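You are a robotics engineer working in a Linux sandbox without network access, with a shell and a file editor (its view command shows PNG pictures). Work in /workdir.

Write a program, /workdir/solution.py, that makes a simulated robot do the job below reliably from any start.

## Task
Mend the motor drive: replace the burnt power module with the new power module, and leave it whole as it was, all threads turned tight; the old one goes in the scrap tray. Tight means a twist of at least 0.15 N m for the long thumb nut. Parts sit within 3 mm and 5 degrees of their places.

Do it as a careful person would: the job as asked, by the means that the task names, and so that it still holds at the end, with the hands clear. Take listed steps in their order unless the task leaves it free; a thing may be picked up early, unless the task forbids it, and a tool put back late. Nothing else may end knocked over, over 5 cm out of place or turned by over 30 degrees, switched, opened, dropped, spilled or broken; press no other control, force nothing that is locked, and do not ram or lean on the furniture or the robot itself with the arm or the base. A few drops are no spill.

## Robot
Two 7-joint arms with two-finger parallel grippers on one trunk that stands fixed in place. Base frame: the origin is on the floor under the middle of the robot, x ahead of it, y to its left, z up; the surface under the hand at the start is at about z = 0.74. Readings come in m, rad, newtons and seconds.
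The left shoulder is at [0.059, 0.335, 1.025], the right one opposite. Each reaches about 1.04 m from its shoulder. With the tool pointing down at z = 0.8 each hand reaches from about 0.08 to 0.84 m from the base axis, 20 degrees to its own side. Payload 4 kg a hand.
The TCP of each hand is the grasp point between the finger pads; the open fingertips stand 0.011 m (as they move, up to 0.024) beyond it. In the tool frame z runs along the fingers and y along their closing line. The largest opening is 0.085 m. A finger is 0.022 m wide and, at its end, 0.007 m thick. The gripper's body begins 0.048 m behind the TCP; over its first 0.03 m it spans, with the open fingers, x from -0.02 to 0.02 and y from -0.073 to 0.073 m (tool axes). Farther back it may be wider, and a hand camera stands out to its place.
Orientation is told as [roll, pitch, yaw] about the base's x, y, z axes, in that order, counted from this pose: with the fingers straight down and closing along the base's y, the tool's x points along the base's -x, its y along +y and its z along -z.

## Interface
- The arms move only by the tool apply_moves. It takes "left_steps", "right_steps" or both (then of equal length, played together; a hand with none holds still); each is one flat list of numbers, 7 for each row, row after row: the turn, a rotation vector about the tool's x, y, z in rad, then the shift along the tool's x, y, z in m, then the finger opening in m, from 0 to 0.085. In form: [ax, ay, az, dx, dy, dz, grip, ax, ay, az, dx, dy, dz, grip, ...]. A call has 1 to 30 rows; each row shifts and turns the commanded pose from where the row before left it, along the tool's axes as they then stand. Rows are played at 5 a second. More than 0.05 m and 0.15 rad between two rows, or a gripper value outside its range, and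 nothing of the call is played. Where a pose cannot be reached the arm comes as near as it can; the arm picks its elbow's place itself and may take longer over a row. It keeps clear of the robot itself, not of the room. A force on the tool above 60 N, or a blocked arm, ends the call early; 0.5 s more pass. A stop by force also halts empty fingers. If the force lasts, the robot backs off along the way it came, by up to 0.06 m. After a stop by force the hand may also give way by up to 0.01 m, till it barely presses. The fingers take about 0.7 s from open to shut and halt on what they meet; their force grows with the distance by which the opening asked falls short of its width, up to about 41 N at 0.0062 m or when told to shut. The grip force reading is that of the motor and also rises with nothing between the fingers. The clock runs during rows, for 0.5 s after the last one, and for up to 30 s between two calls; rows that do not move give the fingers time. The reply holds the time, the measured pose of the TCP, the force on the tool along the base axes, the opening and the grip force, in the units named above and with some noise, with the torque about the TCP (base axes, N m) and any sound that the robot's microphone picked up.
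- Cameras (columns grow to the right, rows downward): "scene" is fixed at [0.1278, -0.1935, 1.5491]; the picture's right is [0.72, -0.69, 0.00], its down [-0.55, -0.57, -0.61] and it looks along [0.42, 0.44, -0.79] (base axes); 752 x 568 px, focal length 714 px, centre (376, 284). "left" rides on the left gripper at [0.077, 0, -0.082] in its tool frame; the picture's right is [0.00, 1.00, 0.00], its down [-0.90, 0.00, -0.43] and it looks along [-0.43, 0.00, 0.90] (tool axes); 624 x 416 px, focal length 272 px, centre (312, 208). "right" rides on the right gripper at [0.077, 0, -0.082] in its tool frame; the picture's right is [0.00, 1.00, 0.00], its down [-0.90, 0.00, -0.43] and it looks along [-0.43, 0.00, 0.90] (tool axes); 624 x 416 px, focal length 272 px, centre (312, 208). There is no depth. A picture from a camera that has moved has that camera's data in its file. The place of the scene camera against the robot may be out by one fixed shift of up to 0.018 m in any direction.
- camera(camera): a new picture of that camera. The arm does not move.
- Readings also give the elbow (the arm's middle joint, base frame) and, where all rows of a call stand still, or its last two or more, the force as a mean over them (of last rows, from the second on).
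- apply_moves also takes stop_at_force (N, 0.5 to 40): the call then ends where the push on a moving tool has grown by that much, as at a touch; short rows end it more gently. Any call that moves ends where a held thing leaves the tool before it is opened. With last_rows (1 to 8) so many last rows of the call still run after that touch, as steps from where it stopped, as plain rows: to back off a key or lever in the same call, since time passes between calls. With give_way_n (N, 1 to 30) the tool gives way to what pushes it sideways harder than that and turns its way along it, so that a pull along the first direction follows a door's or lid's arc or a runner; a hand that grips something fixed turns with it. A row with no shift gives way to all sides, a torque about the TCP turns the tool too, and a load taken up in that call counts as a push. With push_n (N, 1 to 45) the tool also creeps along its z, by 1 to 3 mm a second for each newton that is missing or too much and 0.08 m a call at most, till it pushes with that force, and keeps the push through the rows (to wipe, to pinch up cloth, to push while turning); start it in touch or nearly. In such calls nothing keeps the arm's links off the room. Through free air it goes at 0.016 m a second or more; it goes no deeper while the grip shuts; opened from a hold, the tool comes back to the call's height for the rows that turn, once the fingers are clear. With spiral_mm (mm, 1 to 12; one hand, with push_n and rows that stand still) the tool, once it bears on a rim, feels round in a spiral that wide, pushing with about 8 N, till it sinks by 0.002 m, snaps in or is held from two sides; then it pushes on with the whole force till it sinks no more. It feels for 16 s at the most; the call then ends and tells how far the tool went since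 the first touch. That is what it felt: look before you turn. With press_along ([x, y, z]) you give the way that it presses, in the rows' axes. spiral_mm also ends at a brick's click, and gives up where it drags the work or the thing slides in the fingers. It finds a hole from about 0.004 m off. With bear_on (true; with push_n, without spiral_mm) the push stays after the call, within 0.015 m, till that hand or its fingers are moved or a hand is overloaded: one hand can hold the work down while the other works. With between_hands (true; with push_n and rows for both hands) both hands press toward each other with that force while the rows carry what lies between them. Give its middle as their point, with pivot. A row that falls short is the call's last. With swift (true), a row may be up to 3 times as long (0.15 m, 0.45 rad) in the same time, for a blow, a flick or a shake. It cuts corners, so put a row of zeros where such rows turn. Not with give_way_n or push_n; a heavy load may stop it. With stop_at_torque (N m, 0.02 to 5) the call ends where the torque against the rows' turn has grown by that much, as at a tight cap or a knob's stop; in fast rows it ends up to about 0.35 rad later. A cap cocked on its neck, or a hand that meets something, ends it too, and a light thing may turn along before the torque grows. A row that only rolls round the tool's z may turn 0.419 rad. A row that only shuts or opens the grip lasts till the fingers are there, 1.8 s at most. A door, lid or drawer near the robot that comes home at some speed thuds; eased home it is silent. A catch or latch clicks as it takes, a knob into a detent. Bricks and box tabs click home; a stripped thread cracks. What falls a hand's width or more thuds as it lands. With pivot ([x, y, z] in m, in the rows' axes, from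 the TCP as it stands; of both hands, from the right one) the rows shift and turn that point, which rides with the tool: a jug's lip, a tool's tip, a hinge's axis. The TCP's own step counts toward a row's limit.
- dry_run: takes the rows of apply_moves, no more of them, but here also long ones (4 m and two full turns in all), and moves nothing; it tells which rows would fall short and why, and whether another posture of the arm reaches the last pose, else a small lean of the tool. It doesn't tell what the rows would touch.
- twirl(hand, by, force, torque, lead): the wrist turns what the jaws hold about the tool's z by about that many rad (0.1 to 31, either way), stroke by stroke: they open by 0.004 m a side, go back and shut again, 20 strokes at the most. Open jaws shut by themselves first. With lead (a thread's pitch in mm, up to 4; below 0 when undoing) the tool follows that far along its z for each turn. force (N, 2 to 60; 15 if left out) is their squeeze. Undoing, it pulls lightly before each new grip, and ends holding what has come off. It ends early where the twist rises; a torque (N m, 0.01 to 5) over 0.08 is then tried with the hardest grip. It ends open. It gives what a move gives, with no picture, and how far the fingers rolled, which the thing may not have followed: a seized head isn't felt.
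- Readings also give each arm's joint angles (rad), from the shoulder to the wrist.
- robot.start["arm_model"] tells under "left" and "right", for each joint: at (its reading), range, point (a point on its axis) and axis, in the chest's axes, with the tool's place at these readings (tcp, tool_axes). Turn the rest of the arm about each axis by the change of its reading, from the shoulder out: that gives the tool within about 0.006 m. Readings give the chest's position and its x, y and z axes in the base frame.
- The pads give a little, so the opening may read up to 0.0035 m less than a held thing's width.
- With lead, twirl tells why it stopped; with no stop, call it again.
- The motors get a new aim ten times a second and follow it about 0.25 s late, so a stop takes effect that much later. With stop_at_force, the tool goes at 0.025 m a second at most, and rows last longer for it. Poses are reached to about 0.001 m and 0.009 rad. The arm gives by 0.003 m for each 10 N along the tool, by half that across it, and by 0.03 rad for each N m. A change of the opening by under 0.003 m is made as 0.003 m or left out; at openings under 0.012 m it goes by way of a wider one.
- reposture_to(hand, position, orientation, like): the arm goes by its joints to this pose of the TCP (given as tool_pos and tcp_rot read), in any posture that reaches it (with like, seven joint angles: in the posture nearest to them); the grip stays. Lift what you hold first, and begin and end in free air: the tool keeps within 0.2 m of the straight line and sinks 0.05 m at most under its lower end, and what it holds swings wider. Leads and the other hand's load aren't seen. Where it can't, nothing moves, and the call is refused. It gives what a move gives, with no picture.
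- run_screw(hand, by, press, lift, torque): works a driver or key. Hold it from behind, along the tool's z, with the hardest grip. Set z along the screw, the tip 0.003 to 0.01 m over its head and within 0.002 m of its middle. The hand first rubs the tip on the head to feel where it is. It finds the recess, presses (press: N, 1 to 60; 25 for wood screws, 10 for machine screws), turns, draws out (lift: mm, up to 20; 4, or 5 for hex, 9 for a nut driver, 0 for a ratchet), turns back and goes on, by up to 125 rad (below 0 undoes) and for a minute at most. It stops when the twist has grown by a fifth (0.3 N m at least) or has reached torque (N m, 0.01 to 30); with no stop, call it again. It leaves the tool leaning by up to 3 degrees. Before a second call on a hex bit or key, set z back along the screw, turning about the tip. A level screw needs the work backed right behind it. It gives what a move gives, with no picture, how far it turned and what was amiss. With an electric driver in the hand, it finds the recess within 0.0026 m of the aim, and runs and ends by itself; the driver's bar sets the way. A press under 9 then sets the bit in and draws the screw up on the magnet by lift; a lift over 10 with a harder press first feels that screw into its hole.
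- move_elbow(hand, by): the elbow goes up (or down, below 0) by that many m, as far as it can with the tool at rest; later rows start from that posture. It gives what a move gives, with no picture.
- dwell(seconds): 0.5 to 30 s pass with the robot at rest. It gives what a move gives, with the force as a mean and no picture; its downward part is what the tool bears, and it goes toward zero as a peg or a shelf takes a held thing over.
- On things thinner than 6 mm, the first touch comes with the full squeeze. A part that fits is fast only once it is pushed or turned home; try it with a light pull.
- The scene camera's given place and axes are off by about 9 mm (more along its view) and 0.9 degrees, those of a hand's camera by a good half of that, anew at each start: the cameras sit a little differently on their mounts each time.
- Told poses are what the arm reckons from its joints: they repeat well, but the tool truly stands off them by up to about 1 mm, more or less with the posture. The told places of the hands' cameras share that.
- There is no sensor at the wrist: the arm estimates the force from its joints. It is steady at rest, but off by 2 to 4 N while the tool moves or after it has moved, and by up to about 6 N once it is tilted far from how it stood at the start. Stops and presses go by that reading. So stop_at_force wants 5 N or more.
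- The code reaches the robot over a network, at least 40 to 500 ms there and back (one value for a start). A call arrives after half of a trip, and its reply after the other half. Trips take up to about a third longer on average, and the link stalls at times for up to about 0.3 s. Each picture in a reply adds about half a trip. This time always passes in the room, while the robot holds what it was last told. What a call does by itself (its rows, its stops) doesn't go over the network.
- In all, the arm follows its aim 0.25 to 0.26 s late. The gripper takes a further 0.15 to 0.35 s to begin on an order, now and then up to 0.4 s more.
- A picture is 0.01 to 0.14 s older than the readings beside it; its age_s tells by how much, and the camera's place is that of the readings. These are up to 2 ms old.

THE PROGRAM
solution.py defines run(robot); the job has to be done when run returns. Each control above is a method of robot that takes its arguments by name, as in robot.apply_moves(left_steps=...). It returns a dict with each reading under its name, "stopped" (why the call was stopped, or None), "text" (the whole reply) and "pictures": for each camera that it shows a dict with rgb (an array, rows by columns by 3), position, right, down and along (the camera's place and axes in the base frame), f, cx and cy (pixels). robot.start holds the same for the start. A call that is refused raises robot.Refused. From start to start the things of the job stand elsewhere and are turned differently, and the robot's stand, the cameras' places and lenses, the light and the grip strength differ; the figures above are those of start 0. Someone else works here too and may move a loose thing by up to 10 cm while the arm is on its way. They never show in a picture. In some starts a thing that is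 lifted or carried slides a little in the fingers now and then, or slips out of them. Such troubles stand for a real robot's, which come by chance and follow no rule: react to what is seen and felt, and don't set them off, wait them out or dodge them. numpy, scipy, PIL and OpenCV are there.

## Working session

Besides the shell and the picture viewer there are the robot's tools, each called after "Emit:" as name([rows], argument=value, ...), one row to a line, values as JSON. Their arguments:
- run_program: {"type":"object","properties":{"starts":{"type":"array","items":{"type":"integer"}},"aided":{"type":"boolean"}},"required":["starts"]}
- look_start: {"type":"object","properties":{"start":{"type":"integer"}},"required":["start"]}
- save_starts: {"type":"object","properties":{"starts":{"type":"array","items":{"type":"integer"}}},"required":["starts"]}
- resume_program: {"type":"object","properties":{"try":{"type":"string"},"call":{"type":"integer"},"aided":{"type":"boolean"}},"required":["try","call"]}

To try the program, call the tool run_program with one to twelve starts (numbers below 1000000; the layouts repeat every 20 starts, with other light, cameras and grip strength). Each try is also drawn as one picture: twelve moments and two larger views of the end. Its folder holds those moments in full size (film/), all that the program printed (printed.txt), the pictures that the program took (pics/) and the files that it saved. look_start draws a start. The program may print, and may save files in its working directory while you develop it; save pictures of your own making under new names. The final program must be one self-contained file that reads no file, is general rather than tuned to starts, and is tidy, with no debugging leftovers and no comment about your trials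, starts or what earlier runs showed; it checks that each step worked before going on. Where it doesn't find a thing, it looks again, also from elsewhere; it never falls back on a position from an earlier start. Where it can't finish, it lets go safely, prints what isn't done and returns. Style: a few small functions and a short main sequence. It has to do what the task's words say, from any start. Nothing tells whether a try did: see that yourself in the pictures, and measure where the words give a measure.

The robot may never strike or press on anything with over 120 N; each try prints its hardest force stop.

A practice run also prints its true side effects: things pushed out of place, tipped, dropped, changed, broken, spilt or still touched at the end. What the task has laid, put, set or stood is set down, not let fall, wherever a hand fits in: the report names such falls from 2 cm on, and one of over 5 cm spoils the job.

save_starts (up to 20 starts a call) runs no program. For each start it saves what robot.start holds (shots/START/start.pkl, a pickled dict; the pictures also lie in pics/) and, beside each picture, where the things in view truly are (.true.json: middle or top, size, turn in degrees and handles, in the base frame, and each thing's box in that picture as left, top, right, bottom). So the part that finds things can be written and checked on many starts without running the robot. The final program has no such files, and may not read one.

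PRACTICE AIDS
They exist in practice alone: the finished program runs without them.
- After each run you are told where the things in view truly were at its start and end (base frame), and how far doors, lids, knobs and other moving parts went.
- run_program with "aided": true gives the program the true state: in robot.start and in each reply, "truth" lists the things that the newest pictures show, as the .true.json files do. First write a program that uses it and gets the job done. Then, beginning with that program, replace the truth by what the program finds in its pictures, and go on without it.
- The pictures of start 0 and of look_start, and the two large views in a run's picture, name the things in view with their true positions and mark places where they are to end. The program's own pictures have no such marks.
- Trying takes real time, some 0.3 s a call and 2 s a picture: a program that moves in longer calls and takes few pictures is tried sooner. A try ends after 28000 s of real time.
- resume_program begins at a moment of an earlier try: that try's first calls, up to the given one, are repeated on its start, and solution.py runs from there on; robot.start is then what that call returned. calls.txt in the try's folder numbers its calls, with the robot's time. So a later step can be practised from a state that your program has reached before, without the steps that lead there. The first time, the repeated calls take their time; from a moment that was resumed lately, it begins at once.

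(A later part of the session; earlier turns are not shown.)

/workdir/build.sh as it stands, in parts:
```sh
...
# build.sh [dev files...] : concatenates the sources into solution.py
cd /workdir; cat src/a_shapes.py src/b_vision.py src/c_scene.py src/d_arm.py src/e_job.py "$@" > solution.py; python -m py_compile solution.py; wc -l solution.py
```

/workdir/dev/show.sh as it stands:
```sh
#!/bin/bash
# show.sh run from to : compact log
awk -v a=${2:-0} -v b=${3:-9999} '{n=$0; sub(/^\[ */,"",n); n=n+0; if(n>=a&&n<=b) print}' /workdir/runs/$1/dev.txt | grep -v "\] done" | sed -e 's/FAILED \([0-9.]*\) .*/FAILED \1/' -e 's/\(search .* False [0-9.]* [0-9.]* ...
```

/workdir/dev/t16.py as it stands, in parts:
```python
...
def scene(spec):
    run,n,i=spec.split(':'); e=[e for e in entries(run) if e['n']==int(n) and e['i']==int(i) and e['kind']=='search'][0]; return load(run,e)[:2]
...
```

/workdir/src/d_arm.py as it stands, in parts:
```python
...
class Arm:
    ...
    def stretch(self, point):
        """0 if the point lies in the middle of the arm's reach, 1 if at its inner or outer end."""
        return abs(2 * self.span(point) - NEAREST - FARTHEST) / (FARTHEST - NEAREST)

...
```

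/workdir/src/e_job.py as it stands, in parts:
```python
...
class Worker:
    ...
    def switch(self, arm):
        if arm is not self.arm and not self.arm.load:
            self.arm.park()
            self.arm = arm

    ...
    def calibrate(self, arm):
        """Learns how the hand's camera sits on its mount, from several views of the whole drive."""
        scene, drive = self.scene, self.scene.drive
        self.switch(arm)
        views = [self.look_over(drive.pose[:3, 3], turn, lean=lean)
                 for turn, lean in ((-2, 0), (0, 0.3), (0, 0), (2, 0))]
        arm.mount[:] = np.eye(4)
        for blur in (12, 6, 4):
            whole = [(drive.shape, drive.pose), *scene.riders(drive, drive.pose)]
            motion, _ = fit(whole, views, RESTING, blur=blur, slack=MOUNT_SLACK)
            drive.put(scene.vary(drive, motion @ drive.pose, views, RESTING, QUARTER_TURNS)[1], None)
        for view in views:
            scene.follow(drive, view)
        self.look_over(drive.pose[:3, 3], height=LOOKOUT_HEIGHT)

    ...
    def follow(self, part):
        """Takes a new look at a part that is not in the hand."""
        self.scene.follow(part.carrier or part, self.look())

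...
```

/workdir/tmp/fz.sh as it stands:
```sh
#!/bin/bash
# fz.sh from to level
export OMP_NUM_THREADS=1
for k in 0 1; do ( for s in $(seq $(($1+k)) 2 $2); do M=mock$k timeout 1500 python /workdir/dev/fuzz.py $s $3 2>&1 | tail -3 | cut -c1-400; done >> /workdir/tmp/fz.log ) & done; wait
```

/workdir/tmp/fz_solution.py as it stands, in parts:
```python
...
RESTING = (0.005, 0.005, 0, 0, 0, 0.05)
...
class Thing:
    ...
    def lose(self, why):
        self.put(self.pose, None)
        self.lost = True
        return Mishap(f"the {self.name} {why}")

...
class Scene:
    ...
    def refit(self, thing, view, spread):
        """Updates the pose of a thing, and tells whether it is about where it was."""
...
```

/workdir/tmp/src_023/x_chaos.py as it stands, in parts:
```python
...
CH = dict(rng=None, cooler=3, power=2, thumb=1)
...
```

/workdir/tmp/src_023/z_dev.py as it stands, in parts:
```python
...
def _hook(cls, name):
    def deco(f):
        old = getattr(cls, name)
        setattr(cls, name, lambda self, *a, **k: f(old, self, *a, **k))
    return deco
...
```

```bash
cd /workdir && cut -c1-200 tmp/fz_11.txt | sed 's/  */ /g' | grep -v "\] reposture" | head -50 | cut -c1-130
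```

```text
[ 8 7.8] search motor drive False 0.00 0.0s motor dr [0.731, 0.262, 0.764] y-141 t0 | scrap tr [0.518, 0.136, 0.742] y-50 t0 | new
[ 8 7.8] search motor drive False 0.00 0.0s motor dr [0.731, 0.262, 0.764] y-141 t0 | scrap tr [0.518, 0.136, 0.742] y-50 t0 | new
[ 8 7.8] search motor drive False 0.00 0.0s motor dr [0.731, 0.262, 0.764] y-141 t0 | scrap tr [0.518, 0.136, 0.742] y-50 t0 | new
[ 14 18.4] search motor drive False 0.00 0.0s motor dr [0.731, 0.262, 0.764] y-141 t0 | scrap tr [0.518, 0.136, 0.742] y-50 t0 | n
[ 14 18.4] search motor drive False 0.00 0.0s motor dr [0.731, 0.262, 0.764] y-141 t0 | scrap tr [0.518, 0.136, 0.742] y-50 t0 | n
[ 14 18.4] search motor drive False 0.00 0.0s motor dr [0.731, 0.262, 0.764] y-141 t0 | scrap tr [0.518, 0.136, 0.742] y-50 t0 | n
[ 20 29.6] search motor drive False 0.00 0.0s motor dr [0.731, 0.262, 0.764] y-141 t0 | scrap tr [0.518, 0.136, 0.742] y-50 t0 | n
[ 20 29.6] search motor drive False 0.00 0.0s motor dr [0.731, 0.262, 0.764] y-141 t0 | scrap tr [0.518, 0.136, 0.742] y-50 t0 | n
[ 20 29.6] search motor drive False 0.00 0.0s motor dr [0.731, 0.262, 0.764] y-141 t0 | scrap tr [0.518, 0.136, 0.742] y-50 t0 | n
[ 26 40.2] search motor drive False 0.00 0.0s motor dr [0.731, 0.262, 0.764] y-141 t0 | scrap tr [0.518, 0.136, 0.742] y-50 t0 | n
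[ 26 40.2] search motor drive False 0.00 0.0s motor dr [0.731, 0.262, 0.764] y-141 t0 | scrap tr [0.518, 0.136, 0.742] y-50 t0 | n
[ 26 40.2] search motor drive False 0.00 0.0s motor dr [0.731, 0.262, 0.764] y-141 t0 | scrap tr [0.518, 0.136, 0.742] y-50 t0 | n
[ 33 52.2] search motor drive False 0.00 0.0s motor dr [0.731, 0.262, 0.764] y-141 t0 | scrap tr [0.518, 0.136, 0.742] y-50 t0 | n
[ 33 52.2] search motor drive False 0.00 0.0s motor dr [0.731, 0.262, 0.764] y-141 t0 | scrap tr [0.518, 0.136, 0.742] y-50 t0 | n
[ 33 52.2] search motor drive False 0.00 0.0s motor dr [0.731, 0.262, 0.764] y-141 t0 | scrap tr [0.518, 0.136, 0.742] y-50 t0 | n
[ 40 61.8] search motor drive True 0.66 1.7s err [-3. -4.7 0. ] yaw -0.3(-141) tilt 0.0/0
[ 50 75.8] follow motor drive 0.67 err [ 0.4 -0.2 0. ] yaw -0.1(-141) tilt 0.0/0
[ 50 75.8] follow motor drive 0.64 err [ 0.5 -0.1 0. ] yaw -0.1(-141) tilt 0.0/0
[ 50 75.8] follow motor drive 0.67 err [ 0.5 -0.2 0. ] yaw -0.1(-141) tilt 0.0/0
[ 50 75.8] follow motor drive 0.60 err [ 0.5 -0.2 0. ] yaw -0.1(-141) tilt 0.0/0
[ 52 79.0] mount [0. 4.2 3.7] [-0.1 -0. -0.2]
[ 63 91.2] follow motor drive 0.66 err [ 0.7 -1. 0. ] yaw -0.3(-141) tilt 0.0/0
[ 63 91.2] follow motor drive FAILED 0.00 motor dr [0.731, 0.262, 0.764] y-141 t0 | scrap tr [0.518, 0.136, 0.742] y-50 t0 | new p
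[ 70 103.6] search motor drive False 0.00 0.0s motor dr [0.731, 0.262, 0.764] y-141 t0 | scrap tr [0.518, 0.136, 0.742] y-50 t0 | 
[ 70 103.6] search motor drive False 0.00 0.0s motor dr [0.731, 0.262, 0.764] y-141 t0 | scrap tr [0.518, 0.136, 0.742] y-50 t0 | 
[ 70 103.6] search motor drive False 0.00 0.0s motor dr [0.731, 0.262, 0.764] y-141 t0 | scrap tr [0.518, 0.136, 0.742] y-50 t0 | 
[ 77 112.6] search motor drive True 0.64 1.7s err [0.3 0. 0. ] yaw -0.0(-141) tilt 0.0/0
[ 87 127.0] follow motor drive 0.67 err [ 0.4 -0.2 0. ] yaw 0.0(-141) tilt 0.0/0
[ 87 127.0] follow motor drive 0.65 err [ 0.5 -0.1 0. ] yaw -0.0(-141) tilt 0.0/0
[ 87 127.0] follow motor drive 0.67 err [ 0.5 -0.2 0. ] yaw -0.0(-141) tilt 0.0/0
[ 87 127.0] follow motor drive 0.60 err [ 0.5 -0.2 0. ] yaw 0.0(-141) tilt 0.0/0
[ 89 130.2] mount [-0.1 4.2 3.7] [-0.1 -0. -0.3]
[100 142.4] follow motor drive 0.66 err [ 0.7 -1. 0. ] yaw -0.3(-141) tilt 0.0/0
[100 142.4] follow motor drive FAILED 0.00 motor dr [0.731, 0.262, 0.764] y-141 t0 | scrap tr [0.518, 0.136, 0.742] y-50 t0 | new 
[107 154.8] search motor drive False 0.00 0.0s motor dr [0.731, 0.262, 0.764] y-141 t0 | scrap tr [0.518, 0.136, 0.742] y-50 t0 | 
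[107 154.8] search motor drive False 0.00 0.0s motor dr [0.731, 0.262, 0.764] y-141 t0 | scrap tr [0.518, 0.136, 0.742] y-50 t0 | 
[107 154.8] search motor drive False 0.00 0.0s motor dr [0.731, 0.262, 0.764] y-141 t0 | scrap tr [0.518, 0.136, 0.742] y-50 t0 | 
[114 163.8] search motor drive False 0.00 0.0s motor dr [0.731, 0.262, 0.764] y-141 t0 | scrap tr [0.518, 0.136, 0.742] y-50 t0 | 
[114 163.8] search motor drive False 0.00 0.0s motor dr [0.731, 0.262, 0.764] y-141 t0 | scrap tr [0.518, 0.136, 0.742] y-50 t0 | 
[114 163.8] search motor drive False 0.00 0.0s motor dr [0.731, 0.262, 0.764] y-141 t0 | scrap tr [0.518, 0.136, 0.742] y-50 t0 | 
[114 163.8] PRINT Stopped: the motor drive is nowhere to be seen.
[115 163.8] PRINT Not done: scrap the burnt module.
[115 163.8] PRINT Not done: put in the new module.
[115 163.8] PRINT Not done: put back the cooler and tighten its nuts.
[115 163.8] END cpu 39.991515484
```

```bash
cd /workdir && python - <<'E'
def sub(p,old,new):
    s=open(p).read(); assert s.count(old)==1,(p,old,s.count(old)); open(p,'w').write(s.replace(old,new))
sub('src/e_job.py','''        for view in views:
            scene.follow(drive, view)
''','''        if sum(scene.refit(drive, view, RESTING) for view in views) < 2:
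            raise drive.lose("is not where it was")
''')
E
./build.sh src/z_dev.py; sleep 570; cat tmp/fz.log
```

```text
1269 solution.py
101 OK span 0.714 calls 649 steps 22 retries 3 short 0
102 OK span 0.692 calls 591 steps 19 retries 2 short 0
103 OK span 0.696 calls 668 steps 25 retries 4 short 0
105 FAIL ['new', 'burnt'] ['Not done: scrap the burnt module.', 'Not done: put in the new module.', 'Not done: put back the cooler and tighten its nuts.'] span 0.707 calls 125 steps 0 retries 4 short 0
104 OK span 0.694 calls 762 steps 33 retries 7 short 0 fingers in
107 FAIL ['new', 'burnt'] ['Not done: scrap the burnt module.', 'Not done: put in the new module.', 'Not done: put back the cooler and tighten its nuts.'] span 0.702 calls 115 steps 0 retries 4 short 0
109 OK span 0.713 calls 644 steps 25 retries 4 short 0 fall long
106 OK span 0.693 calls 702 steps 26 retries 5 short 0 fingers in wrist limit
111 OK span 0.701 calls 540 steps 18 retries 2 short 0
108 OK span 0.696 calls 615 steps 26 retries 6 short 0
113 OK span 0.711 calls 548 steps 17 retries 2 short 0
110 OK span 0.706 calls 627 steps 22 retries 3 short 0 fall long
115 OK span 0.523 calls 569 steps 17 retries 1 short 0 fingers in
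117 OK span 0.568 calls 602 steps 20 retries 2 short 0
112 OK span 0.708 calls 607 steps 21 retries 3 short 0
119 OK span 0.638 calls 609 steps 23 retries 3 short 0
114 OK span 0.542 calls 568 steps 21 retries 4 short 0
121 OK span 0.715 calls 598 steps 19 retries 2 short 0 wrist limit
116 OK span 0.547 calls 597 steps 17 retries 1 short 0
```

```bash
cd /workdir && for s in 104 106 115 121 109; do echo "== $s"; grep -n "MOCK\|STEP\|PRINT" tmp/fz_$s.txt | sed -e 's/  */ /g' -e 's/^[0-9]*://' | awk '{k=$0; sub(/^\[[^]]*\]/,"",k); if (k ~ /fingers in/) k="fi"; if(k!=p) print; p=k}' | grep -B3 "fingers in\|wrist\|MOCK fall" | cut -c1-130; done; tail -n +20 tmp/fz.log
```

```text
== 104
[157 504.4] PRINT Trying again: the burnt power module slipped out of the fingers.
[157 504.4] STEP recover []
[165 512.4] STEP set_aside ['burnt power module']
[184 530.4] MOCK fingers in bench 0.7388325105891005
== 106
[ 33 41.2] STEP recover []
[ 90 135.6] STEP set_aside ['thumb nut']
[105 261.6] MOCK wrist limit
--
[197 562.4] PRINT Trying again: the new power module slipped out of the fingers.
[197 562.4] STEP recover []
[205 574.0] STEP set_aside ['new power module']
[249 604.0] MOCK fingers in bench 0.7387795449296589
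== 115
[168 494.8] PRINT Trying again: the new power module slipped out of the fingers.
[168 494.8] STEP recover []
[176 506.0] STEP set_aside ['new power module']
[194 525.8] MOCK fingers in bench 0.7387327466008186
== 121
[212 570.0] STEP install ['cooler', 'motor drive']
[233 583.2] STEP install ['thumb nut', 'motor drive']
[254 593.6] STEP run_down ['thumb nut']
[270 782.2] MOCK wrist limit
[272 782.6] STEP install ['thumb nut', 'motor drive']
[272 782.6] MOCK wrist limit
[295 794.6] STEP run_down ['thumb nut']
[313 979.2] STEP tighten ['thumb nut']
[396 1063.0] MOCK wrist limit
== 109
[315 803.4] STEP recover []
[328 826.0] STEP set_aside ['thumb nut']
[346 838.8] MOCK false touch
[348 838.8] MOCK fall long thumb nut 0.011739666931847803
118 OK span 0.699 calls 560 steps 17 retries 1 short 0
123 OK span 0.630 calls 592 steps 22 retries 4 short 0
125 OK span 0.710 calls 578 steps 21 retries 2 short 0
120 OK span 0.707 calls 703 steps 27 retries 5 short 0
122 OK span 0.694 calls 576 steps 24 retries 5 short 0
127 OK span 0.607 calls 796 steps 35 retries 8 short 0 fall long fingers in
129 OK span 0.711 calls 733 steps 24 retries 3 short 0
124 OK span 0.602 calls 649 steps 31 retries 8 short 0
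```

```bash
cd /workdir && tail -n +28 tmp/fz.log; ps aux | grep fuzz.py | grep -v grep | awk '{print $10,$12,$13,$14,$15}'
```

```text
131 OK span 0.701 calls 702 steps 28 retries 5 short 0 fingers in
126 OK span 0.651 calls 705 steps 29 retries 6 short 0
133 OK span 0.582 calls 520 steps 14 retries 0 short 0
128 OK span 0.692 calls 611 steps 21 retries 3 short 0
135 OK span 0.690 calls 542 steps 18 retries 2 short 0
137 OK span 0.706 calls 624 steps 19 retries 2 short 0
130 OK span 0.713 calls 726 steps 27 retries 5 short 0 fingers in
132 OK span 0.617 calls 529 steps 14 retries 0 short 0
139 OK span 0.491 calls 699 steps 24 retries 3 short 0 wrist limit
134 OK span 0.703 calls 538 steps 14 retries 0 short 0
0:00 1500 python /workdir/dev/fuzz.py 136
1:26 /workdir/dev/fuzz.py 136 1 
```

```bash
cd /workdir && while pgrep -f fuzz.py >/dev/null; do sleep 5; done; tail -n +38 tmp/fz.log; export OMP_NUM_THREADS=1; (M=mock0 python dev/fuzz.py 11 0 & M=mock1 python dev/fuzz.py 105 1; wait); grep -h "mount" tmp/fz_11.txt tmp/fz_105.txt; grep -h "follow new" tmp/fz_11.txt | head -4 | cut -c1-150
cat > src/s_far.py <<'E'

# ======== force the far arm (dev) ========
FAR = {}
_run2 = run
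def run(robot):
    d = [t for t in robot.start['truth'] if t['name'] == 'motor drive base'][0]['centre']
    if d[0] > 0.595:
        FAR['side'] = 'left' if d[1] < 0 else 'right'
        for k in ('cooler', 'power', 'thumb'): CH[k] = 0
    _run2(robot)
@_hook(Arm, 'strain')
def _(old, self, T):
    r = old(self, T)
    return r if not FAR or r >= 1 else 0.1 * r if self.side == FAR['side'] else 0.9 + 0.09 * r
@_hook(Worker, 'choose_arm')
def _(old, self, point):
    far = [a for a in self.arms if a.side == FAR.get('side')]
    self.switch(far[0]) if far and far[0].stretch(point) < 1 else old(self, point)
E
sed -e '/^def stroke/,$d' src/u_totals.py > src/u_tot2.py
./build.sh src/z_dev.py src/u_tot2.py src/x_chaos.py src/s_far.py
```

```text
136 OK span 0.555 calls 738 steps 31 retries 7 short 0 fingers in
138 OK span 0.700 calls 719 steps 27 retries 2 short 0
140 OK span 0.654 calls 526 steps 14 retries 0 short 0
11 OK span 0.707 calls 545 steps 14 retries 0 short 0
105 OK span 0.707 calls 558 steps 16 retries 1 short 0
[ 52   79.0]      mount [0.  4.2 3.7] [-0.1 -0.  -0.2]
[ 65   94.4]      mount [ 1.6 -0.1  2.4] [-0.5  0.4  0.1]
[ 26   36.2]      mount [-1.3 -2.4  2.5] [ 0.5 -0.1 -0.1]
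[ 39   52.0]      mount [-2.2 -3.9 -0.7] [0.1 0.3 0.1]
[189  558.2]      follow new power module 0.66 err [0.3 0.1 0.5] yaw 0.4(-119) tilt 0.0/0
[191  558.8]      follow new power module 0.66 err [0.3 0.1 0.5] yaw 0.3(-119) tilt 0.0/0
[193  560.4]      follow new power module 0.66 err [0.3 0.1 0.5] yaw 0.3(-119) tilt 0.0/0
[197  561.8]      follow new power module 0.65 err [0.3 0.1 0.5] yaw 0.3(-119) tilt 0.0/0 held [ -0.    0.  -26.6] lean 0.0
1342 solution.py
```

Emit:
run_program(starts=[121,128,129,135,114,112,116,119,117,113], aided=true)

```text
start 121: the program ran to its end; ended at 1446 s after 471 calls; force stops 0; side effects: none; picture: runs/026_start121/film.png
truly, at the start (base frame, m): motor drive base middle [0.643, -0.081, 0.764], turned -142.0 degrees; new power module middle [0.498, -0.183, 0.749], turned -85.0 degrees; module cooler middle [0.643, -0.081, 0.788], turned -142.0 degrees; long thumb nut middle [0.677, -0.054, 0.796], turned -142.0 degrees; long thumb nut middle [0.608, -0.109, 0.796], turned -142.0 degrees; burnt power module middle [0.643, -0.081, 0.764], turned -142.0 degrees; scrap top [0.383, 0.062, 0.744], turned 166.0 degrees; yellow patch plug middle [0.573, -0.388, 0.746], turned -90.0 degrees; scrap tray middle [0.383, 0.062, 0.754], turned 166.0 degrees; yellow patch lead middle [0.464, -0.412, 0.743]; yellow patch plug middle [0.573, -0.436, 0.746], turned -90.0 degrees; red patch plug middle [0.573, -0.492, 0.746], turned -90.0 degrees; red patch lead middle [0.464, -0.516, 0.743]; red patch plug middle [0.573, -0.54, 0.746], turned -90.0 degrees; radio module middle [0.53, 0.375, 0.749], turned -90.0 degrees; clip-in fan middle [0.6, 0.365, 0.749], turned -90.0 degrees
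truly, at the end (base frame, m): motor drive base middle [0.641, -0.08, 0.764], turned -141.0 degrees; new power module middle [0.641, -0.08, 0.764], turned -141.0 degrees; module cooler middle [0.642, -0.08, 0.787], turned -142.0 degrees; long thumb nut middle [0.676, -0.053, 0.796], turned -117.0 degrees; long thumb nut middle [0.607, -0.107, 0.796], turned -24.0 degrees; burnt power module middle [0.384, 0.061, 0.753], turned 166.0 degrees; scrap top [0.383, 0.062, 0.744], turned 166.0 degrees; red patch lead middle [0.464, -0.516, 0.743]; yellow patch lead middle [0.464, -0.412, 0.743]; four-pole plug middle [0.525, 0.435, 0.751], turned -90.0 degrees; red patch plug middle [0.573, -0.492, 0.746], turned -90.0 degrees; yellow patch plug middle [0.573, -0.436, 0.746], turned -90.0 degrees; node chassis middle [0.55, 0.56, 0.761], turned -90.0 degrees; red patch plug middle [0.573, -0.54, 0.746], turned -90.0 degrees; three-pole plug middle [0.59, 0.435, 0.751], turned -90.0 degrees; yellow patch plug middle [0.573, -0.388, 0.746], turned -90.0 degrees
[276] Trying again: the thumb nut is not where it was.

start 128: the program ran to its end; ended at 1536 s after 545 calls; force stops 0; side effects: none; picture: runs/026_start128/film.png
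truly, at the start (base frame, m): motor drive base middle [0.6, -0.107, 0.764], turned -141.0 degrees; new power module middle [0.487, -0.253, 0.749], turned -100.0 degrees; module cooler middle [0.6, -0.107, 0.788], turned -141.0 degrees; long thumb nut middle [0.634, -0.079, 0.796], turned -141.0 degrees; long thumb nut middle [0.566, -0.134, 0.796], turned -141.0 degrees; burnt power module middle [0.6, -0.107, 0.764], turned -141.0 degrees; scrap top [0.454, 0.112, 0.744], turned -57.0 degrees; yellow patch plug middle [0.572, -0.438, 0.746], turned -90.0 degrees; yellow patch lead middle [0.463, -0.462, 0.743]; scrap tray middle [0.454, 0.112, 0.754], turned -57.0 degrees; yellow patch plug middle [0.572, -0.486, 0.746], turned -90.0 degrees; red patch plug middle [0.572, -0.542, 0.746], turned -90.0 degrees; red patch lead middle [0.463, -0.566, 0.743]; red patch plug middle [0.572, -0.59, 0.746], turned -90.0 degrees; green patch plug middle [0.573, -0.644, 0.746], turned -90.0 degrees; radio module middle [0.531, 0.325, 0.749], turned -90.0 degrees
truly, at the end (base frame, m): motor drive base middle [0.599, -0.106, 0.764], turned -141.0 degrees; new power module middle [0.599, -0.106, 0.764], turned -141.0 degrees; module cooler middle [0.599, -0.106, 0.787], turned -141.0 degrees; long thumb nut middle [0.634, -0.078, 0.796], turned 147.0 degrees; long thumb nut middle [0.565, -0.133, 0.796], turned -162.0 degrees; burnt power module middle [0.453, 0.113, 0.753], turned 123.0 degrees; scrap top [0.454, 0.112, 0.744], turned -57.0 degrees; yellow patch lead middle [0.463, -0.462, 0.743]; red patch lead middle [0.463, -0.566, 0.743]; yellow patch plug middle [0.572, -0.486, 0.746], turned -90.0 degrees; yellow patch plug middle [0.572, -0.438, 0.746], turned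 -90.0 degrees; red patch plug middle [0.572, -0.542, 0.746], turned -90.0 degrees; red patch plug middle [0.572, -0.59, 0.746], turned -90.0 degrees; three-pole plug middle [0.591, 0.385, 0.751], turned -90.0 degrees; green patch plug middle [0.573, -0.644, 0.746], turned -90.0 degrees; clip-in fan middle [0.601, 0.315, 0.749], turned -90.0 degrees
[130] Trying again: the cooler slipped out of the fingers.
[148] Trying again: the burnt power module slipped out of the fingers.
[237] Trying again: the cooler slipped out of the fingers.
[316] Trying again: the thumb nut is not where it was.

start 129: the program ran to its end; ended at 1509 s after 500 calls; force stops 0; side effects: none; picture: runs/026_start129/film.png
truly, at the start (base frame, m): motor drive base middle [0.612, 0.071, 0.764], turned -122.0 degrees; new power module middle [0.486, -0.085, 0.749], turned -84.0 degrees; module cooler middle [0.612, 0.071, 0.788], turned -122.0 degrees; long thumb nut middle [0.635, 0.108, 0.796], turned -122.0 degrees; long thumb nut middle [0.588, 0.034, 0.796], turned -122.0 degrees; burnt power module middle [0.612, 0.071, 0.764], turned -122.0 degrees; scrap top [0.424, 0.088, 0.744], turned -101.0 degrees; scrap tray middle [0.424, 0.088, 0.754], turned -101.0 degrees; yellow patch lead middle [0.463, -0.262, 0.743]; yellow patch plug middle [0.572, -0.238, 0.746], turned -90.0 degrees; yellow patch plug middle [0.572, -0.286, 0.746], turned -90.0 degrees; radio module middle [0.531, 0.525, 0.749], turned -90.0 degrees; clip-in fan middle [0.601, 0.515, 0.749], turned -90.0 degrees; motor drive leaflet middle [0.849, 0.102, 0.873], turned -102.0 degrees; red patch lead middle [0.463, -0.366, 0.743]; red patch plug middle [0.572, -0.342, 0.746], turned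 -90.0 degrees
truly, at the end (base frame, m): motor drive base middle [0.612, 0.071, 0.764], turned -122.0 degrees; new power module middle [0.612, 0.071, 0.764], turned -122.0 degrees; module cooler middle [0.613, 0.071, 0.787], turned -122.0 degrees; long thumb nut middle [0.589, 0.034, 0.796], turned -134.0 degrees; long thumb nut middle [0.636, 0.108, 0.796], turned -95.0 degrees; burnt power module middle [0.423, 0.087, 0.753], turned -101.0 degrees; scrap top [0.424, 0.088, 0.744], turned -101.0 degrees; red patch lead middle [0.463, -0.366, 0.743]; green patch plug middle [0.573, -0.444, 0.746], turned -90.0 degrees; red patch plug middle [0.572, -0.39, 0.746], turned -90.0 degrees; red patch plug middle [0.572, -0.342, 0.746], turned -90.0 degrees; yellow patch lead middle [0.463, -0.262, 0.743]; yellow patch plug middle [0.572, -0.286, 0.746], turned -90.0 degrees; yellow patch plug middle [0.572, -0.238, 0.746], turned -90.0 degrees; mains adapter box middle [0.541, -0.825, 0.76], turned -6.0 degrees

start 135: the program ran to its end; ended at 1430 s after 492 calls; force stops 0; side effects: none; picture: runs/026_start135/film.png
truly, at the start (base frame, m): motor drive base middle [0.662, 0.056, 0.764], turned -119.0 degrees; new power module middle [0.584, -0.067, 0.749], turned -98.0 degrees; module cooler middle [0.662, 0.056, 0.788], turned -119.0 degrees; long thumb nut middle [0.684, 0.094, 0.796], turned -119.0 degrees; long thumb nut middle [0.641, 0.017, 0.796], turned -119.0 degrees; burnt power module middle [0.662, 0.056, 0.764], turned -119.0 degrees; scrap top [0.539, 0.284, 0.744], turned -80.0 degrees; scrap tray middle [0.539, 0.284, 0.754], turned -80.0 degrees; yellow patch lead middle [0.513, -0.312, 0.743]; yellow patch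 plug middle [0.623, -0.288, 0.746], turned -90.0 degrees; yellow patch plug middle [0.623, -0.336, 0.746], turned -90.0 degrees; radio module middle [0.58, 0.475, 0.749], turned -90.0 degrees; red patch lead middle [0.514, -0.416, 0.743]; clip-in fan middle [0.65, 0.465, 0.749], turned -90.0 degrees; red patch plug middle [0.623, -0.392, 0.746], turned -90.0 degrees; four-pole plug middle [0.575, 0.535, 0.751], turned -90.0 degrees
truly, at the end (base frame, m): motor drive base middle [0.661, 0.055, 0.764], turned -121.0 degrees; module cooler middle [0.662, 0.056, 0.787], turned -121.0 degrees; long thumb nut middle [0.639, 0.017, 0.796], turned -109.0 degrees; long thumb nut middle [0.684, 0.093, 0.796], turned -79.0 degrees; burnt power module middle [0.538, 0.283, 0.753], turned -170.0 degrees; scrap top [0.539, 0.284, 0.744], turned -80.0 degrees; red patch lead middle [0.514, -0.416, 0.743]; radio module middle [0.58, 0.475, 0.749], turned -90.0 degrees; four-pole plug middle [0.575, 0.535, 0.751], turned -90.0 degrees; yellow patch lead middle [0.513, -0.312, 0.743]; red patch plug middle [0.623, -0.392, 0.746], turned -90.0 degrees; three-pole plug middle [0.64, 0.535, 0.751], turned -90.0 degrees; clip-in fan middle [0.65, 0.465, 0.749], turned -90.0 degrees; scrap tray middle [0.539, 0.284, 0.754], turned -80.0 degrees; yellow patch plug middle [0.623, -0.336, 0.746], turned -90.0 degrees; node chassis middle [0.6, 0.66, 0.761], turned -90.0 degrees

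start 114: the program ran to its end; ended at 1898 s after 708 calls; force stops 0; side effects: none; picture: runs/026_start114/film.png
truly, at the start (base frame, m): motor drive base middle [0.49, 0.097, 0.764], turned -57.0 degrees; new power module middle [0.595, -0.154, 0.749], turned -85.0 degrees; module cooler middle [0.49, 0.097, 0.788], turned -57.0 degrees; long thumb nut middle [0.466, 0.134, 0.796], turned -57.0 degrees; long thumb nut middle [0.514, 0.06, 0.796], turned -57.0 degrees; burnt power module middle [0.49, 0.097, 0.764], turned -57.0 degrees; scrap top [0.724, 0.208, 0.744], turned -79.0 degrees; radio module middle [0.631, 0.425, 0.749], turned -90.0 degrees; scrap tray middle [0.724, 0.208, 0.754], turned -79.0 degrees; four-pole plug middle [0.626, 0.485, 0.751], turned -90.0 degrees; clip-in fan middle [0.701, 0.415, 0.749], turned -90.0 degrees; three-pole plug middle [0.691, 0.485, 0.751], turned -90.0 degrees
truly, at the end (base frame, m): motor drive base middle [0.49, 0.097, 0.764], turned -58.0 degrees; module cooler middle [0.49, 0.097, 0.787], turned -58.0 degrees; long thumb nut middle [0.513, 0.06, 0.796], turned 99.0 degrees; long thumb nut middle [0.467, 0.134, 0.796], turned -160.0 degrees; red patch lead middle [0.563, -0.466, 0.743]; yellow patch lead middle [0.563, -0.362, 0.743]; four-pole plug middle [0.626, 0.485, 0.751], turned -90.0 degrees; radio module middle [0.631, 0.425, 0.749], turned -90.0 degrees; three-pole plug middle [0.691, 0.485, 0.751], turned -90.0 degrees; node chassis middle [0.65, 0.61, 0.761], turned -90.0 degrees; clip-in fan middle [0.701, 0.415, 0.749], turned -90.0 degrees; stub antenna middle [0.746, 0.507, 0.772], turned 90.0 degrees; brass thumb nut middle [0.745, 0.545, 0.755], turned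 90.0 degrees; brass thumb nut middle [0.745, 0.585, 0.755], turned 90.0 degrees; computer board middle [0.641, 0.774, 0.771], turned -90.0 degrees; peg block middle [0.745, 0.585, 0.748], turned -90.0 degrees
[132] Trying again: the cooler was dropped on purpose.
[184] Trying again: the burnt power module was dropped on purpose.
[278] Trying again: the cooler was dropped on purpose.
[328] Trying again: the cooler was dropped on purpose.
[399] Trying again: the thumb nut was dropped on purpose.

start 112: the program ran to its end; ended at 1815 s after 747 calls; force stops 0; side effects: none; picture: runs/026_start112/film.png
truly, at the start (base frame, m): motor drive base middle [0.501, 0.121, 0.764], turned -103.0 degrees; new power module middle [0.56, -0.036, 0.749], turned -76.0 degrees; module cooler middle [0.501, 0.121, 0.788], turned -103.0 degrees; long thumb nut middle [0.511, 0.164, 0.796], turned -103.0 degrees; long thumb nut middle [0.491, 0.079, 0.796], turned -103.0 degrees; scrap top [0.699, 0.251, 0.744], turned -69.0 degrees; yellow patch lead middle [0.563, -0.312, 0.743]; yellow patch plug middle [0.672, -0.288, 0.746], turned -90.0 degrees; scrap tray middle [0.699, 0.251, 0.754], turned -69.0 degrees; radio module middle [0.631, 0.475, 0.749], turned -90.0 degrees; yellow patch plug middle [0.672, -0.336, 0.746], turned -90.0 degrees; red patch lead middle [0.563, -0.416, 0.743]; clip-in fan middle [0.701, 0.465, 0.749], turned -90.0 degrees; four-pole plug middle [0.626, 0.535, 0.751], turned -90.0 degrees
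truly, at the end (base frame, m): motor drive base middle [0.498, 0.122, 0.764], turned -103.0 degrees; new power module middle [0.498, 0.122, 0.764], turned -103.0 degrees; module cooler middle [0.498, 0.123, 0.787], turned -104.0 degrees; long thumb nut middle [0.508, 0.165, 0.796], turned -73.0 degrees; long thumb nut middle [0.488, 0.08, 0.796], turned -119.0 degrees; burnt power module middle [0.698, 0.253, 0.753], turned 111.0 degrees; scrap top [0.699, 0.251, 0.744], turned -69.0 degrees; red patch lead middle [0.563, -0.416, 0.743]; yellow patch lead middle [0.563, -0.312, 0.743]; green patch plug middle [0.673, -0.494, 0.746], turned -90.0 degrees; red patch plug middle [0.672, -0.44, 0.746], turned -90.0 degrees; red patch plug middle [0.672, -0.392, 0.746], turned -90.0 degrees; yellow patch plug middle [0.672, -0.336, 0.746], turned -90.0 degrees; yellow patch plug middle [0.672, -0.288, 0.746], turned -90.0 degrees; scrap tray middle [0.699, 0.251, 0.754], turned -69.0 degrees
[133] Trying again: the cooler was dropped on purpose.
[181] Trying again: the burnt power module was dropped on purpose.
[201] Trying again: the burnt power module was dropped on purpose.
[288] Trying again: the cooler was dropped on purpose.
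[307] Trying again: the cooler slipped out of the fingers.
[322] Trying again: the cooler is not where it was.
[346] Trying again: the cooler slipped out of the fingers.
[400] Trying again: the thumb nut was dropped on purpose.

start 116: the program ran to its end; ended at 1498 s after 682 calls; force stops 0; side effects: none; picture: runs/026_start116/film.png
truly, at the start (base frame, m): motor drive base middle [0.46, -0.097, 0.764], turned -59.0 degrees; new power module middle [0.547, -0.293, 0.749], turned -85.0 degrees; module cooler middle [0.46, -0.097, 0.788], turned -59.0 degrees; long thumb nut middle [0.438, -0.059, 0.796], turned -59.0 degrees; long thumb nut middle [0.483, -0.135, 0.796], turned -59.0 degrees; burnt power module middle [0.46, -0.097, 0.764], turned -59.0 degrees; scrap top [0.483, 0.1, 0.744], turned -95.0 degrees; scrap tray middle [0.483, 0.1, 0.754], turned -95.0 degrees; yellow patch plug middle [0.573, -0.438, 0.746], turned -90.0 degrees; yellow patch lead middle [0.464, -0.462, 0.743]; radio module middle [0.53, 0.325, 0.749], turned -90.0 degrees; yellow patch plug middle [0.573, -0.486, 0.746], turned -90.0 degrees; clip-in fan middle [0.6, 0.315, 0.749], turned -90.0 degrees; four-pole plug middle [0.525, 0.385, 0.751], turned -90.0 degrees; red patch plug middle [0.573, -0.542, 0.746], turned -90.0 degrees; motor drive leaflet middle [0.78, -0.079, 0.873], turned -88.0 degrees
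truly, at the end (base frame, m): motor drive base middle [0.459, -0.098, 0.764], turned -60.0 degrees; new power module middle [0.547, -0.293, 0.749], turned -85.0 degrees; module cooler middle [0.329, 0.328, 0.754], turned -22.0 degrees; long thumb nut middle [0.349, -0.15, 0.757], turned -60.0 degrees; long thumb nut middle [0.579, -0.049, 0.757], turned -129.0 degrees; burnt power module middle [0.459, -0.098, 0.764], turned -60.0 degrees; scrap top [0.486, 0.103, 0.744], turned -96.0 degrees; yellow patch lead middle [0.464, -0.462, 0.743]; red patch lead middle [0.464, -0.566, 0.743]; four-pole plug middle [0.525, 0.385, 0.751], turned -90.0 degrees; node chassis middle [0.55, 0.51, 0.761], turned -90.0 degrees; yellow patch plug middle [0.573, -0.486, 0.746], turned -90.0 degrees; yellow patch plug middle [0.573, -0.438, 0.746], turned -90.0 degrees; red patch plug middle [0.573, -0.542, 0.746], turned -90.0 degrees; red patch plug middle [0.573, -0.59, 0.746], turned -90.0 degrees; radio module middle [0.53, 0.325, 0.749], turned -90.0 degrees
[105] Trying again: the thumb nut was dropped on purpose.
[187] Trying again: the cooler was dropped on purpose.
[201] Trying again: the cooler was met too early.
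[216] Trying again: the cooler was met too early.
[232] Trying again: the cooler is not where it was.
[248] Trying again: the cooler is not where it was.
[263] Trying again: the cooler was met too early.
[279] Trying again: the cooler is not where it was.
[295] Trying again: the cooler is not where it was.
[311] Trying again: the cooler is not where it was.
[357] Trying again: the cooler does not go into its place.
[386] Trying again: the cooler does not go into its place.
[415] Trying again: the cooler does not go into its place.
[444] Trying again: the cooler does not go into its place.
[473] Trying again: the cooler does not go into its place.
[502] Trying again: the cooler does not go into its place.
[531] Trying again: the cooler does not go into its place.
[560] Trying again: the cooler does not go into its place.
[589] Trying again: the cooler does not go into its place.
[618] Trying again: the cooler does not go into its place.
[647] Trying again: the cooler does not go into its place.
[676] Trying again: the cooler does not go into its place.
[677] Stopped: there is no way to move the cooler.
[682] Not done: scrap the burnt module.
[682] Not done: put in the new module.
[682] Not done: put back the cooler and tighten its nuts.

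start 119: the program ran to its end; ended at 978 s after 298 calls; force stops 0; side effects: none; picture: runs/026_start119/film.png
truly, at the start (base frame, m): motor drive base middle [0.353, -0.021, 0.764], turned -114.0 degrees; new power module middle [0.336, -0.197, 0.749], turned -103.0 degrees; module cooler middle [0.353, -0.021, 0.788], turned -114.0 degrees; long thumb nut middle [0.371, 0.019, 0.796], turned -114.0 degrees; long thumb nut middle [0.336, -0.062, 0.796], turned -114.0 degrees; scrap top [0.591, 0.028, 0.744], turned -100.0 degrees; yellow patch plug middle [0.522, -0.388, 0.746], turned -90.0 degrees; yellow patch plug middle [0.522, -0.436, 0.746], turned -90.0 degrees; yellow patch lead middle [0.413, -0.412, 0.743]; red patch plug middle [0.522, -0.492, 0.746], turned -90.0 degrees; red patch plug middle [0.522, -0.54, 0.746], turned -90.0 degrees; red patch lead middle [0.413, -0.516, 0.743]; radio module middle [0.481, 0.375, 0.749], turned -90.0 degrees; scrap tray middle [0.591, 0.028, 0.754], turned -100.0 degrees; green patch plug middle [0.523, -0.594, 0.746], turned -90.0 degrees; clip-in fan middle [0.551, 0.365, 0.749], turned -90.0 degrees
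truly, at the end (base frame, m): motor drive base middle [0.353, -0.021, 0.764], turned -114.0 degrees; new power module middle [0.353, -0.021, 0.764], turned -114.0 degrees; module cooler middle [0.441, -0.122, 0.764], turned 179.0 degrees; long thumb nut middle [0.466, -0.085, 0.75], turned 5.0 degrees; long thumb nut middle [0.401, 0.13, 0.757], turned -158.0 degrees; burnt power module middle [0.592, 0.028, 0.753], turned 170.0 degrees; scrap top [0.591, 0.028, 0.744], turned -100.0 degrees; four-pole plug middle [0.476, 0.435, 0.751], turned -90.0 degrees; red patch lead middle [0.413, -0.516, 0.743]; yellow patch lead middle [0.413, -0.412, 0.743]; red patch plug middle [0.522, -0.492, 0.746], turned -90.0 degrees; yellow patch plug middle [0.522, -0.436, 0.746], turned -90.0 degrees; radio module middle [0.481, 0.375, 0.749], turned -90.0 degrees; red patch plug middle [0.522, -0.54, 0.746], turned -90.0 degrees; node chassis middle [0.5, 0.56, 0.761], turned -90.0 degrees; three-pole plug middle [0.541, 0.435, 0.751], turned -90.0 degrees
[104] Trying again: the thumb nut was dropped on purpose.
[145] Trying again: the cooler was dropped on purpose.
[218] Trying again: the new power module was dropped on purpose.
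[289] Trying again: the cooler was dropped on purpose.
[296] Stopped: there is no way to move the cooler.
[298] Not done: put back the cooler and tighten its nuts.

start 117: the program ran to its end; ended at 1893 s after 669 calls; force stops 0; side effects: none; picture: runs/026_start117/film.png
truly, at the start (base frame, m): motor drive base middle [0.458, 0.035, 0.764], turned -115.0 degrees; new power module middle [0.518, -0.112, 0.749], turned -57.0 degrees; module cooler middle [0.458, 0.035, 0.788], turned -115.0 degrees; long thumb nut middle [0.477, 0.075, 0.796], turned -115.0 degrees; long thumb nut middle [0.44, -0.005, 0.796], turned -115.0 degrees; burnt power module middle [0.458, 0.035, 0.764], turned -115.0 degrees; scrap top [0.559, 0.248, 0.744], turned -66.0 degrees; yellow patch plug middle [0.622, -0.338, 0.746], turned -90.0 degrees; yellow patch lead middle [0.513, -0.362, 0.743]; scrap tray middle [0.559, 0.248, 0.754], turned -66.0 degrees; yellow patch plug middle [0.622, -0.386, 0.746], turned -90.0 degrees; red patch plug middle [0.622, -0.442, 0.746], turned -90.0 degrees; radio module middle [0.581, 0.425, 0.749], turned -90.0 degrees; motor drive leaflet middle [0.902, 0.041, 0.873], turned -89.0 degrees; red patch lead middle [0.513, -0.466, 0.743]
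truly, at the end (base frame, m): motor drive base middle [0.456, 0.035, 0.764], turned -116.0 degrees; new power module middle [0.457, 0.036, 0.764], turned -116.0 degrees; module cooler middle [0.457, 0.035, 0.787], turned -116.0 degrees; long thumb nut middle [0.476, 0.075, 0.796], turned -130.0 degrees; long thumb nut middle [0.437, -0.004, 0.796], turned 74.0 degrees; burnt power module middle [0.558, 0.248, 0.753], turned -156.0 degrees; scrap top [0.559, 0.248, 0.744], turned -66.0 degrees; red patch lead middle [0.513, -0.466, 0.743]; four-pole plug middle [0.576, 0.485, 0.751], turned -90.0 degrees; yellow patch lead middle [0.513, -0.362, 0.743]; radio module middle [0.581, 0.425, 0.749], turned -90.0 degrees; three-pole plug middle [0.641, 0.485, 0.751], turned -90.0 degrees; yellow patch plug middle [0.622, -0.386, 0.746], turned -90.0 degrees; node chassis middle [0.6, 0.61, 0.761], turned -90.0 degrees; clip-in fan middle [0.651, 0.415, 0.749], turned -90.0 degrees; yellow patch plug middle [0.622, -0.338, 0.746], turned -90.0 degrees
[83] Trying again: the thumb nut was dropped on purpose.
[160] Trying again: the cooler was dropped on purpose.
[208] Trying again: the burnt power module was dropped on purpose.
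[279] Trying again: the new power module was dropped on purpose.

start 113: the program ran to its end; ended at 1716 s after 732 calls; force stops 0; side effects: none; picture: runs/026_start113/film.png
truly, at the start (base frame, m): motor drive base middle [0.539, -0.026, 0.764], turned -88.0 degrees; new power module middle [0.457, -0.189, 0.749], turned -89.0 degrees; module cooler middle [0.539, -0.026, 0.788], turned -88.0 degrees; long thumb nut middle [0.537, 0.018, 0.796], turned -88.0 degrees; long thumb nut middle [0.54, -0.07, 0.796], turned -88.0 degrees; scrap top [0.356, 0.033, 0.744], turned 97.0 degrees; clip-in fan middle [0.55, 0.365, 0.749], turned -90.0 degrees; radio module middle [0.48, 0.375, 0.749], turned -90.0 degrees; four-pole plug middle [0.475, 0.435, 0.751], turned -90.0 degrees; three-pole plug middle [0.54, 0.435, 0.751], turned -90.0 degrees; scrap tray middle [0.356, 0.033, 0.754], turned 97.0 degrees; stub antenna middle [0.595, 0.457, 0.772], turned 90.0 degrees; yellow patch plug middle [0.523, -0.388, 0.746], turned -90.0 degrees; yellow patch lead middle [0.414, -0.412, 0.743]; yellow patch plug middle [0.523, -0.436, 0.746], turned -90.0 degrees; brass thumb nut middle [0.595, 0.495, 0.755], turned 90.0 degrees
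truly, at the end (base frame, m): motor drive base middle [0.536, -0.027, 0.764], turned -88.0 degrees; module cooler middle [0.536, -0.026, 0.787], turned -88.0 degrees; long thumb nut middle [0.538, -0.071, 0.796], turned -110.0 degrees; long thumb nut middle [0.534, 0.017, 0.796], turned -119.0 degrees; burnt power module middle [0.354, 0.033, 0.753], turned -174.0 degrees; scrap top [0.356, 0.033, 0.744], turned 97.0 degrees; four-pole plug middle [0.475, 0.435, 0.751], turned -90.0 degrees; red patch lead middle [0.414, -0.516, 0.743]; yellow patch lead middle [0.414, -0.412, 0.743]; red patch plug middle [0.523, -0.492, 0.746], turned -90.0 degrees; yellow patch plug middle [0.523, -0.436, 0.746], turned -90.0 degrees; radio module middle [0.48, 0.375, 0.749], turned -90.0 degrees; red patch plug middle [0.523, -0.54, 0.746], turned -90.0 degrees; node chassis middle [0.5, 0.56, 0.761], turned -90.0 degrees; three-pole plug middle [0.54, 0.435, 0.751], turned -90.0 degrees; yellow patch plug middle [0.523, -0.388, 0.746], turned -90.0 degrees
[125] Trying again: the cooler was dropped on purpose.
[191] Trying again: the new power module slipped out of the fingers.
[261] Trying again: the thumb nut was dropped on purpose.
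[365] Trying again: the thumb nut slipped out of the fingers.
```

```bash
cd /workdir && cp -r src tmp/src_026; dev/show.sh 026_start119 285 298 330; echo; dev/show.sh 026_start116 186 390 230 | grep -v "f cooler 0\.\|reposture" | cut -c1-230 | head -64
```

```text
[287 946.9] f cooler 0.60 err [0.2 0.5 0.5] yaw 0.2(134) tilt 0.1/0 held [ -0.4 -0.1 -26.3] lean 0.3
[288 949.9] DROP cooler share 0.54 rel [ 31.3 113.2 61.1]
[289 951.2] PRINT Trying again: the cooler was dropped on purpose.
[289 951.2] STEP recover []
[296 963.3] seat cooler 0.00 (0.00) err [-88.6 101.2 23.6] yaw 67.5(179) tilt 0.0/37
[296 963.3] search cooler True 0.40 7.5s err [ 0.9 0.5 -4.5] yaw -179.6(179) tilt 163.4/37
[296 963.3] STEP set_aside ['cooler']
[296 963.3] PRINT Stopped: there is no way to move the cooler.
[298 977.9] reposture_to right [0.4198, -0.4801, 1.0002] [0.003, -0.002, 2.757] F [1.9, 0.7, -0.5] w 0.0561 q [-0.5 0.3 -0.2 1.7 0. 1.2 -0. ] 
[298 977.9] PRINT Not done: put back the cooler and tighten its nuts.
[298 977.9] END cpu 115.332818558

[186 780.0] DROP cooler share 0.42 rel [-144.8 66.4 59.3]
[187 781.2] PRINT Trying again: the cooler was dropped on purpose.
[187 781.2] STEP recover []
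[194 795.1] seat cooler 0.07 (0.07) err [ 14.9 -160.1 5.6] yaw -14.5(-45) tilt 0.0/0
[194 795.1] search cooler True 0.51 8.9s err [ 0.9 0.6 -23.3] yaw 179.8(-45) tilt 179.0/0
[194 795.1] STEP set_aside ['cooler']
[201 811.8] am right [0.4366, 0.0736, 0.7888] [-0.021, -0.522, -0.759] F [0.5, -0.2, 2.7] w 0.0605 q [ 1. 1. -0.3 1.3 0.8 1.2 0.8] stopped in row 6 (right hand): force as much as was asked; the commanded pose now lies on the row's
[201 811.8] PRINT Trying again: the cooler was met too early.
[201 811.8] STEP recover []
[209 827.7] seat cooler 0.07 (0.07) err [ 14.9 -160.1 5.6] yaw -14.5(-45) tilt 0.0/0
[209 827.7] search cooler True 0.51 9.9s err [ 0.9 0.2 -23.6] yaw 179.8(-45) tilt 179.2/0
[209 827.7] STEP set_aside ['cooler']
[216 845.0] am right [0.4357, 0.0738, 0.7885] [-0.014, -0.525, -0.758] F [0.5, 0.2, 1.7] w 0.0605 q [ 1. 1. -0.2 1.3 0.8 1.2 0.8] stopped in row 6 (right hand): force as much as was asked; the commanded pose now lies on the row's 
[216 845.0] PRINT Trying again: the cooler was met too early.
[216 845.0] STEP recover []
[224 860.9] seat cooler 0.07 (0.07) err [ 14.9 -160.1 5.6] yaw -14.5(-45) tilt 0.0/0
[224 860.9] search cooler True 0.52 8.4s err [ 0.8 0.1 -23.3] yaw 179.8(-45) tilt 178.3/0
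[224 860.9] STEP set_aside ['cooler']
[232 881.4] f cooler FAILED 0.17
[232 881.4] PRINT Trying again: the cooler is not where it was.
[232 881.4] STEP recover []
[240 892.8] seat cooler 0.00 (0.06) err [ 14.9 -160.1 5.6] yaw -14.5(-45) tilt 0.0/0
[240 892.8] search cooler True 0.51 7.6s err [ 0.9 0.2 -23.7] yaw 179.7(-45) tilt 178.2/0
[240 892.8] STEP set_aside ['cooler']
[248 912.8] f cooler FAILED 0.12
[248 912.8] PRINT Trying again: the cooler is not where it was.
[248 912.8] STEP recover []
[256 924.3] seat cooler 0.07 (0.07) err [ 14.9 -160.1 5.6] yaw -14.5(-45) tilt 0.0/0
[256 924.3] search cooler True 0.50 8.2s err [ 0.9 0.3 -23.4] yaw 179.7(-45) tilt 178.4/0
[256 924.3] STEP set_aside ['cooler']
[263 940.0] am right [0.4366, 0.0734, 0.7876] [-0.035, -0.52, -0.77] F [-0.5, 0.3, 3.9] w 0.0605 q [ 1. 1. -0.2 1.3 0.7 1.2 0.9] stopped in row 7 (right hand): force as much as was asked; the commanded pose now lies on the row's l
[263 940.0] PRINT Trying again: the cooler was met too early.
[263 940.0] STEP recover []
[271 955.7] seat cooler 0.08 (0.08) err [ 13.9 -160.1 5.6] yaw -14.5(-45) tilt 0.0/0
[271 955.7] search cooler True 0.51 9.2s err [ -0.1 0.4 -23.6] yaw 179.8(-45) tilt 178.5/0
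[271 955.7] STEP set_aside ['cooler']
[279 972.5] f cooler FAILED 0.15
[279 972.5] PRINT Trying again: the cooler is not where it was.
[279 972.5] STEP recover []
[287 988.4] seat cooler 0.06 (0.06) err [ 13.9 -160.1 5.6] yaw -14.5(-45) tilt 0.0/0
[287 988.4] search cooler True 0.51 7.8s err [ 0.3 0.5 -23.6] yaw 179.8(-45) tilt 178.6/0
[287 988.4] STEP set_aside ['cooler']
[295 1008.6] f cooler FAILED 0.14
[295 1008.6] PRINT Trying again: the cooler is not where it was.
[295 1008.6] STEP recover []
[303 1020.2] seat cooler 0.06 (0.06) err [ 13.9 -160.1 5.6] yaw -14.5(-45) tilt 0.0/0
[303 1020.2] search cooler True 0.51 7.9s err [ 0.2 0.3 -23.6] yaw 179.8(-45) tilt 178.4/0
[303 1020.2] STEP set_aside ['cooler']
[311 1040.7] f cooler FAILED 0.15
[311 1040.7] PRINT Trying again: the cooler is not where it was.
[311 1040.7] STEP recover []
[319 1052.2] seat cooler 0.08 (0.08) err [ 13.9 -160.1 5.6] yaw -14.5(-45) tilt 0.0/0
[319 1052.2] search cooler True 0.50 8.6s err [ 0.3 0.6 -23.8] yaw 179.8(-45) tilt 179.0/0
[319 1052.2] STEP set_aside ['cooler']
[357 1104.2] PRINT Trying again: the cooler does not go into its place.
[357 1104.2] STEP recover []
[358 1106.0] STEP set_aside ['cooler']
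[386 1139.3] PRINT Trying again: the cooler does not go into its place.
[386 1139.3] STEP recover []
[387 1141.1] STEP set_aside ['cooler']
```

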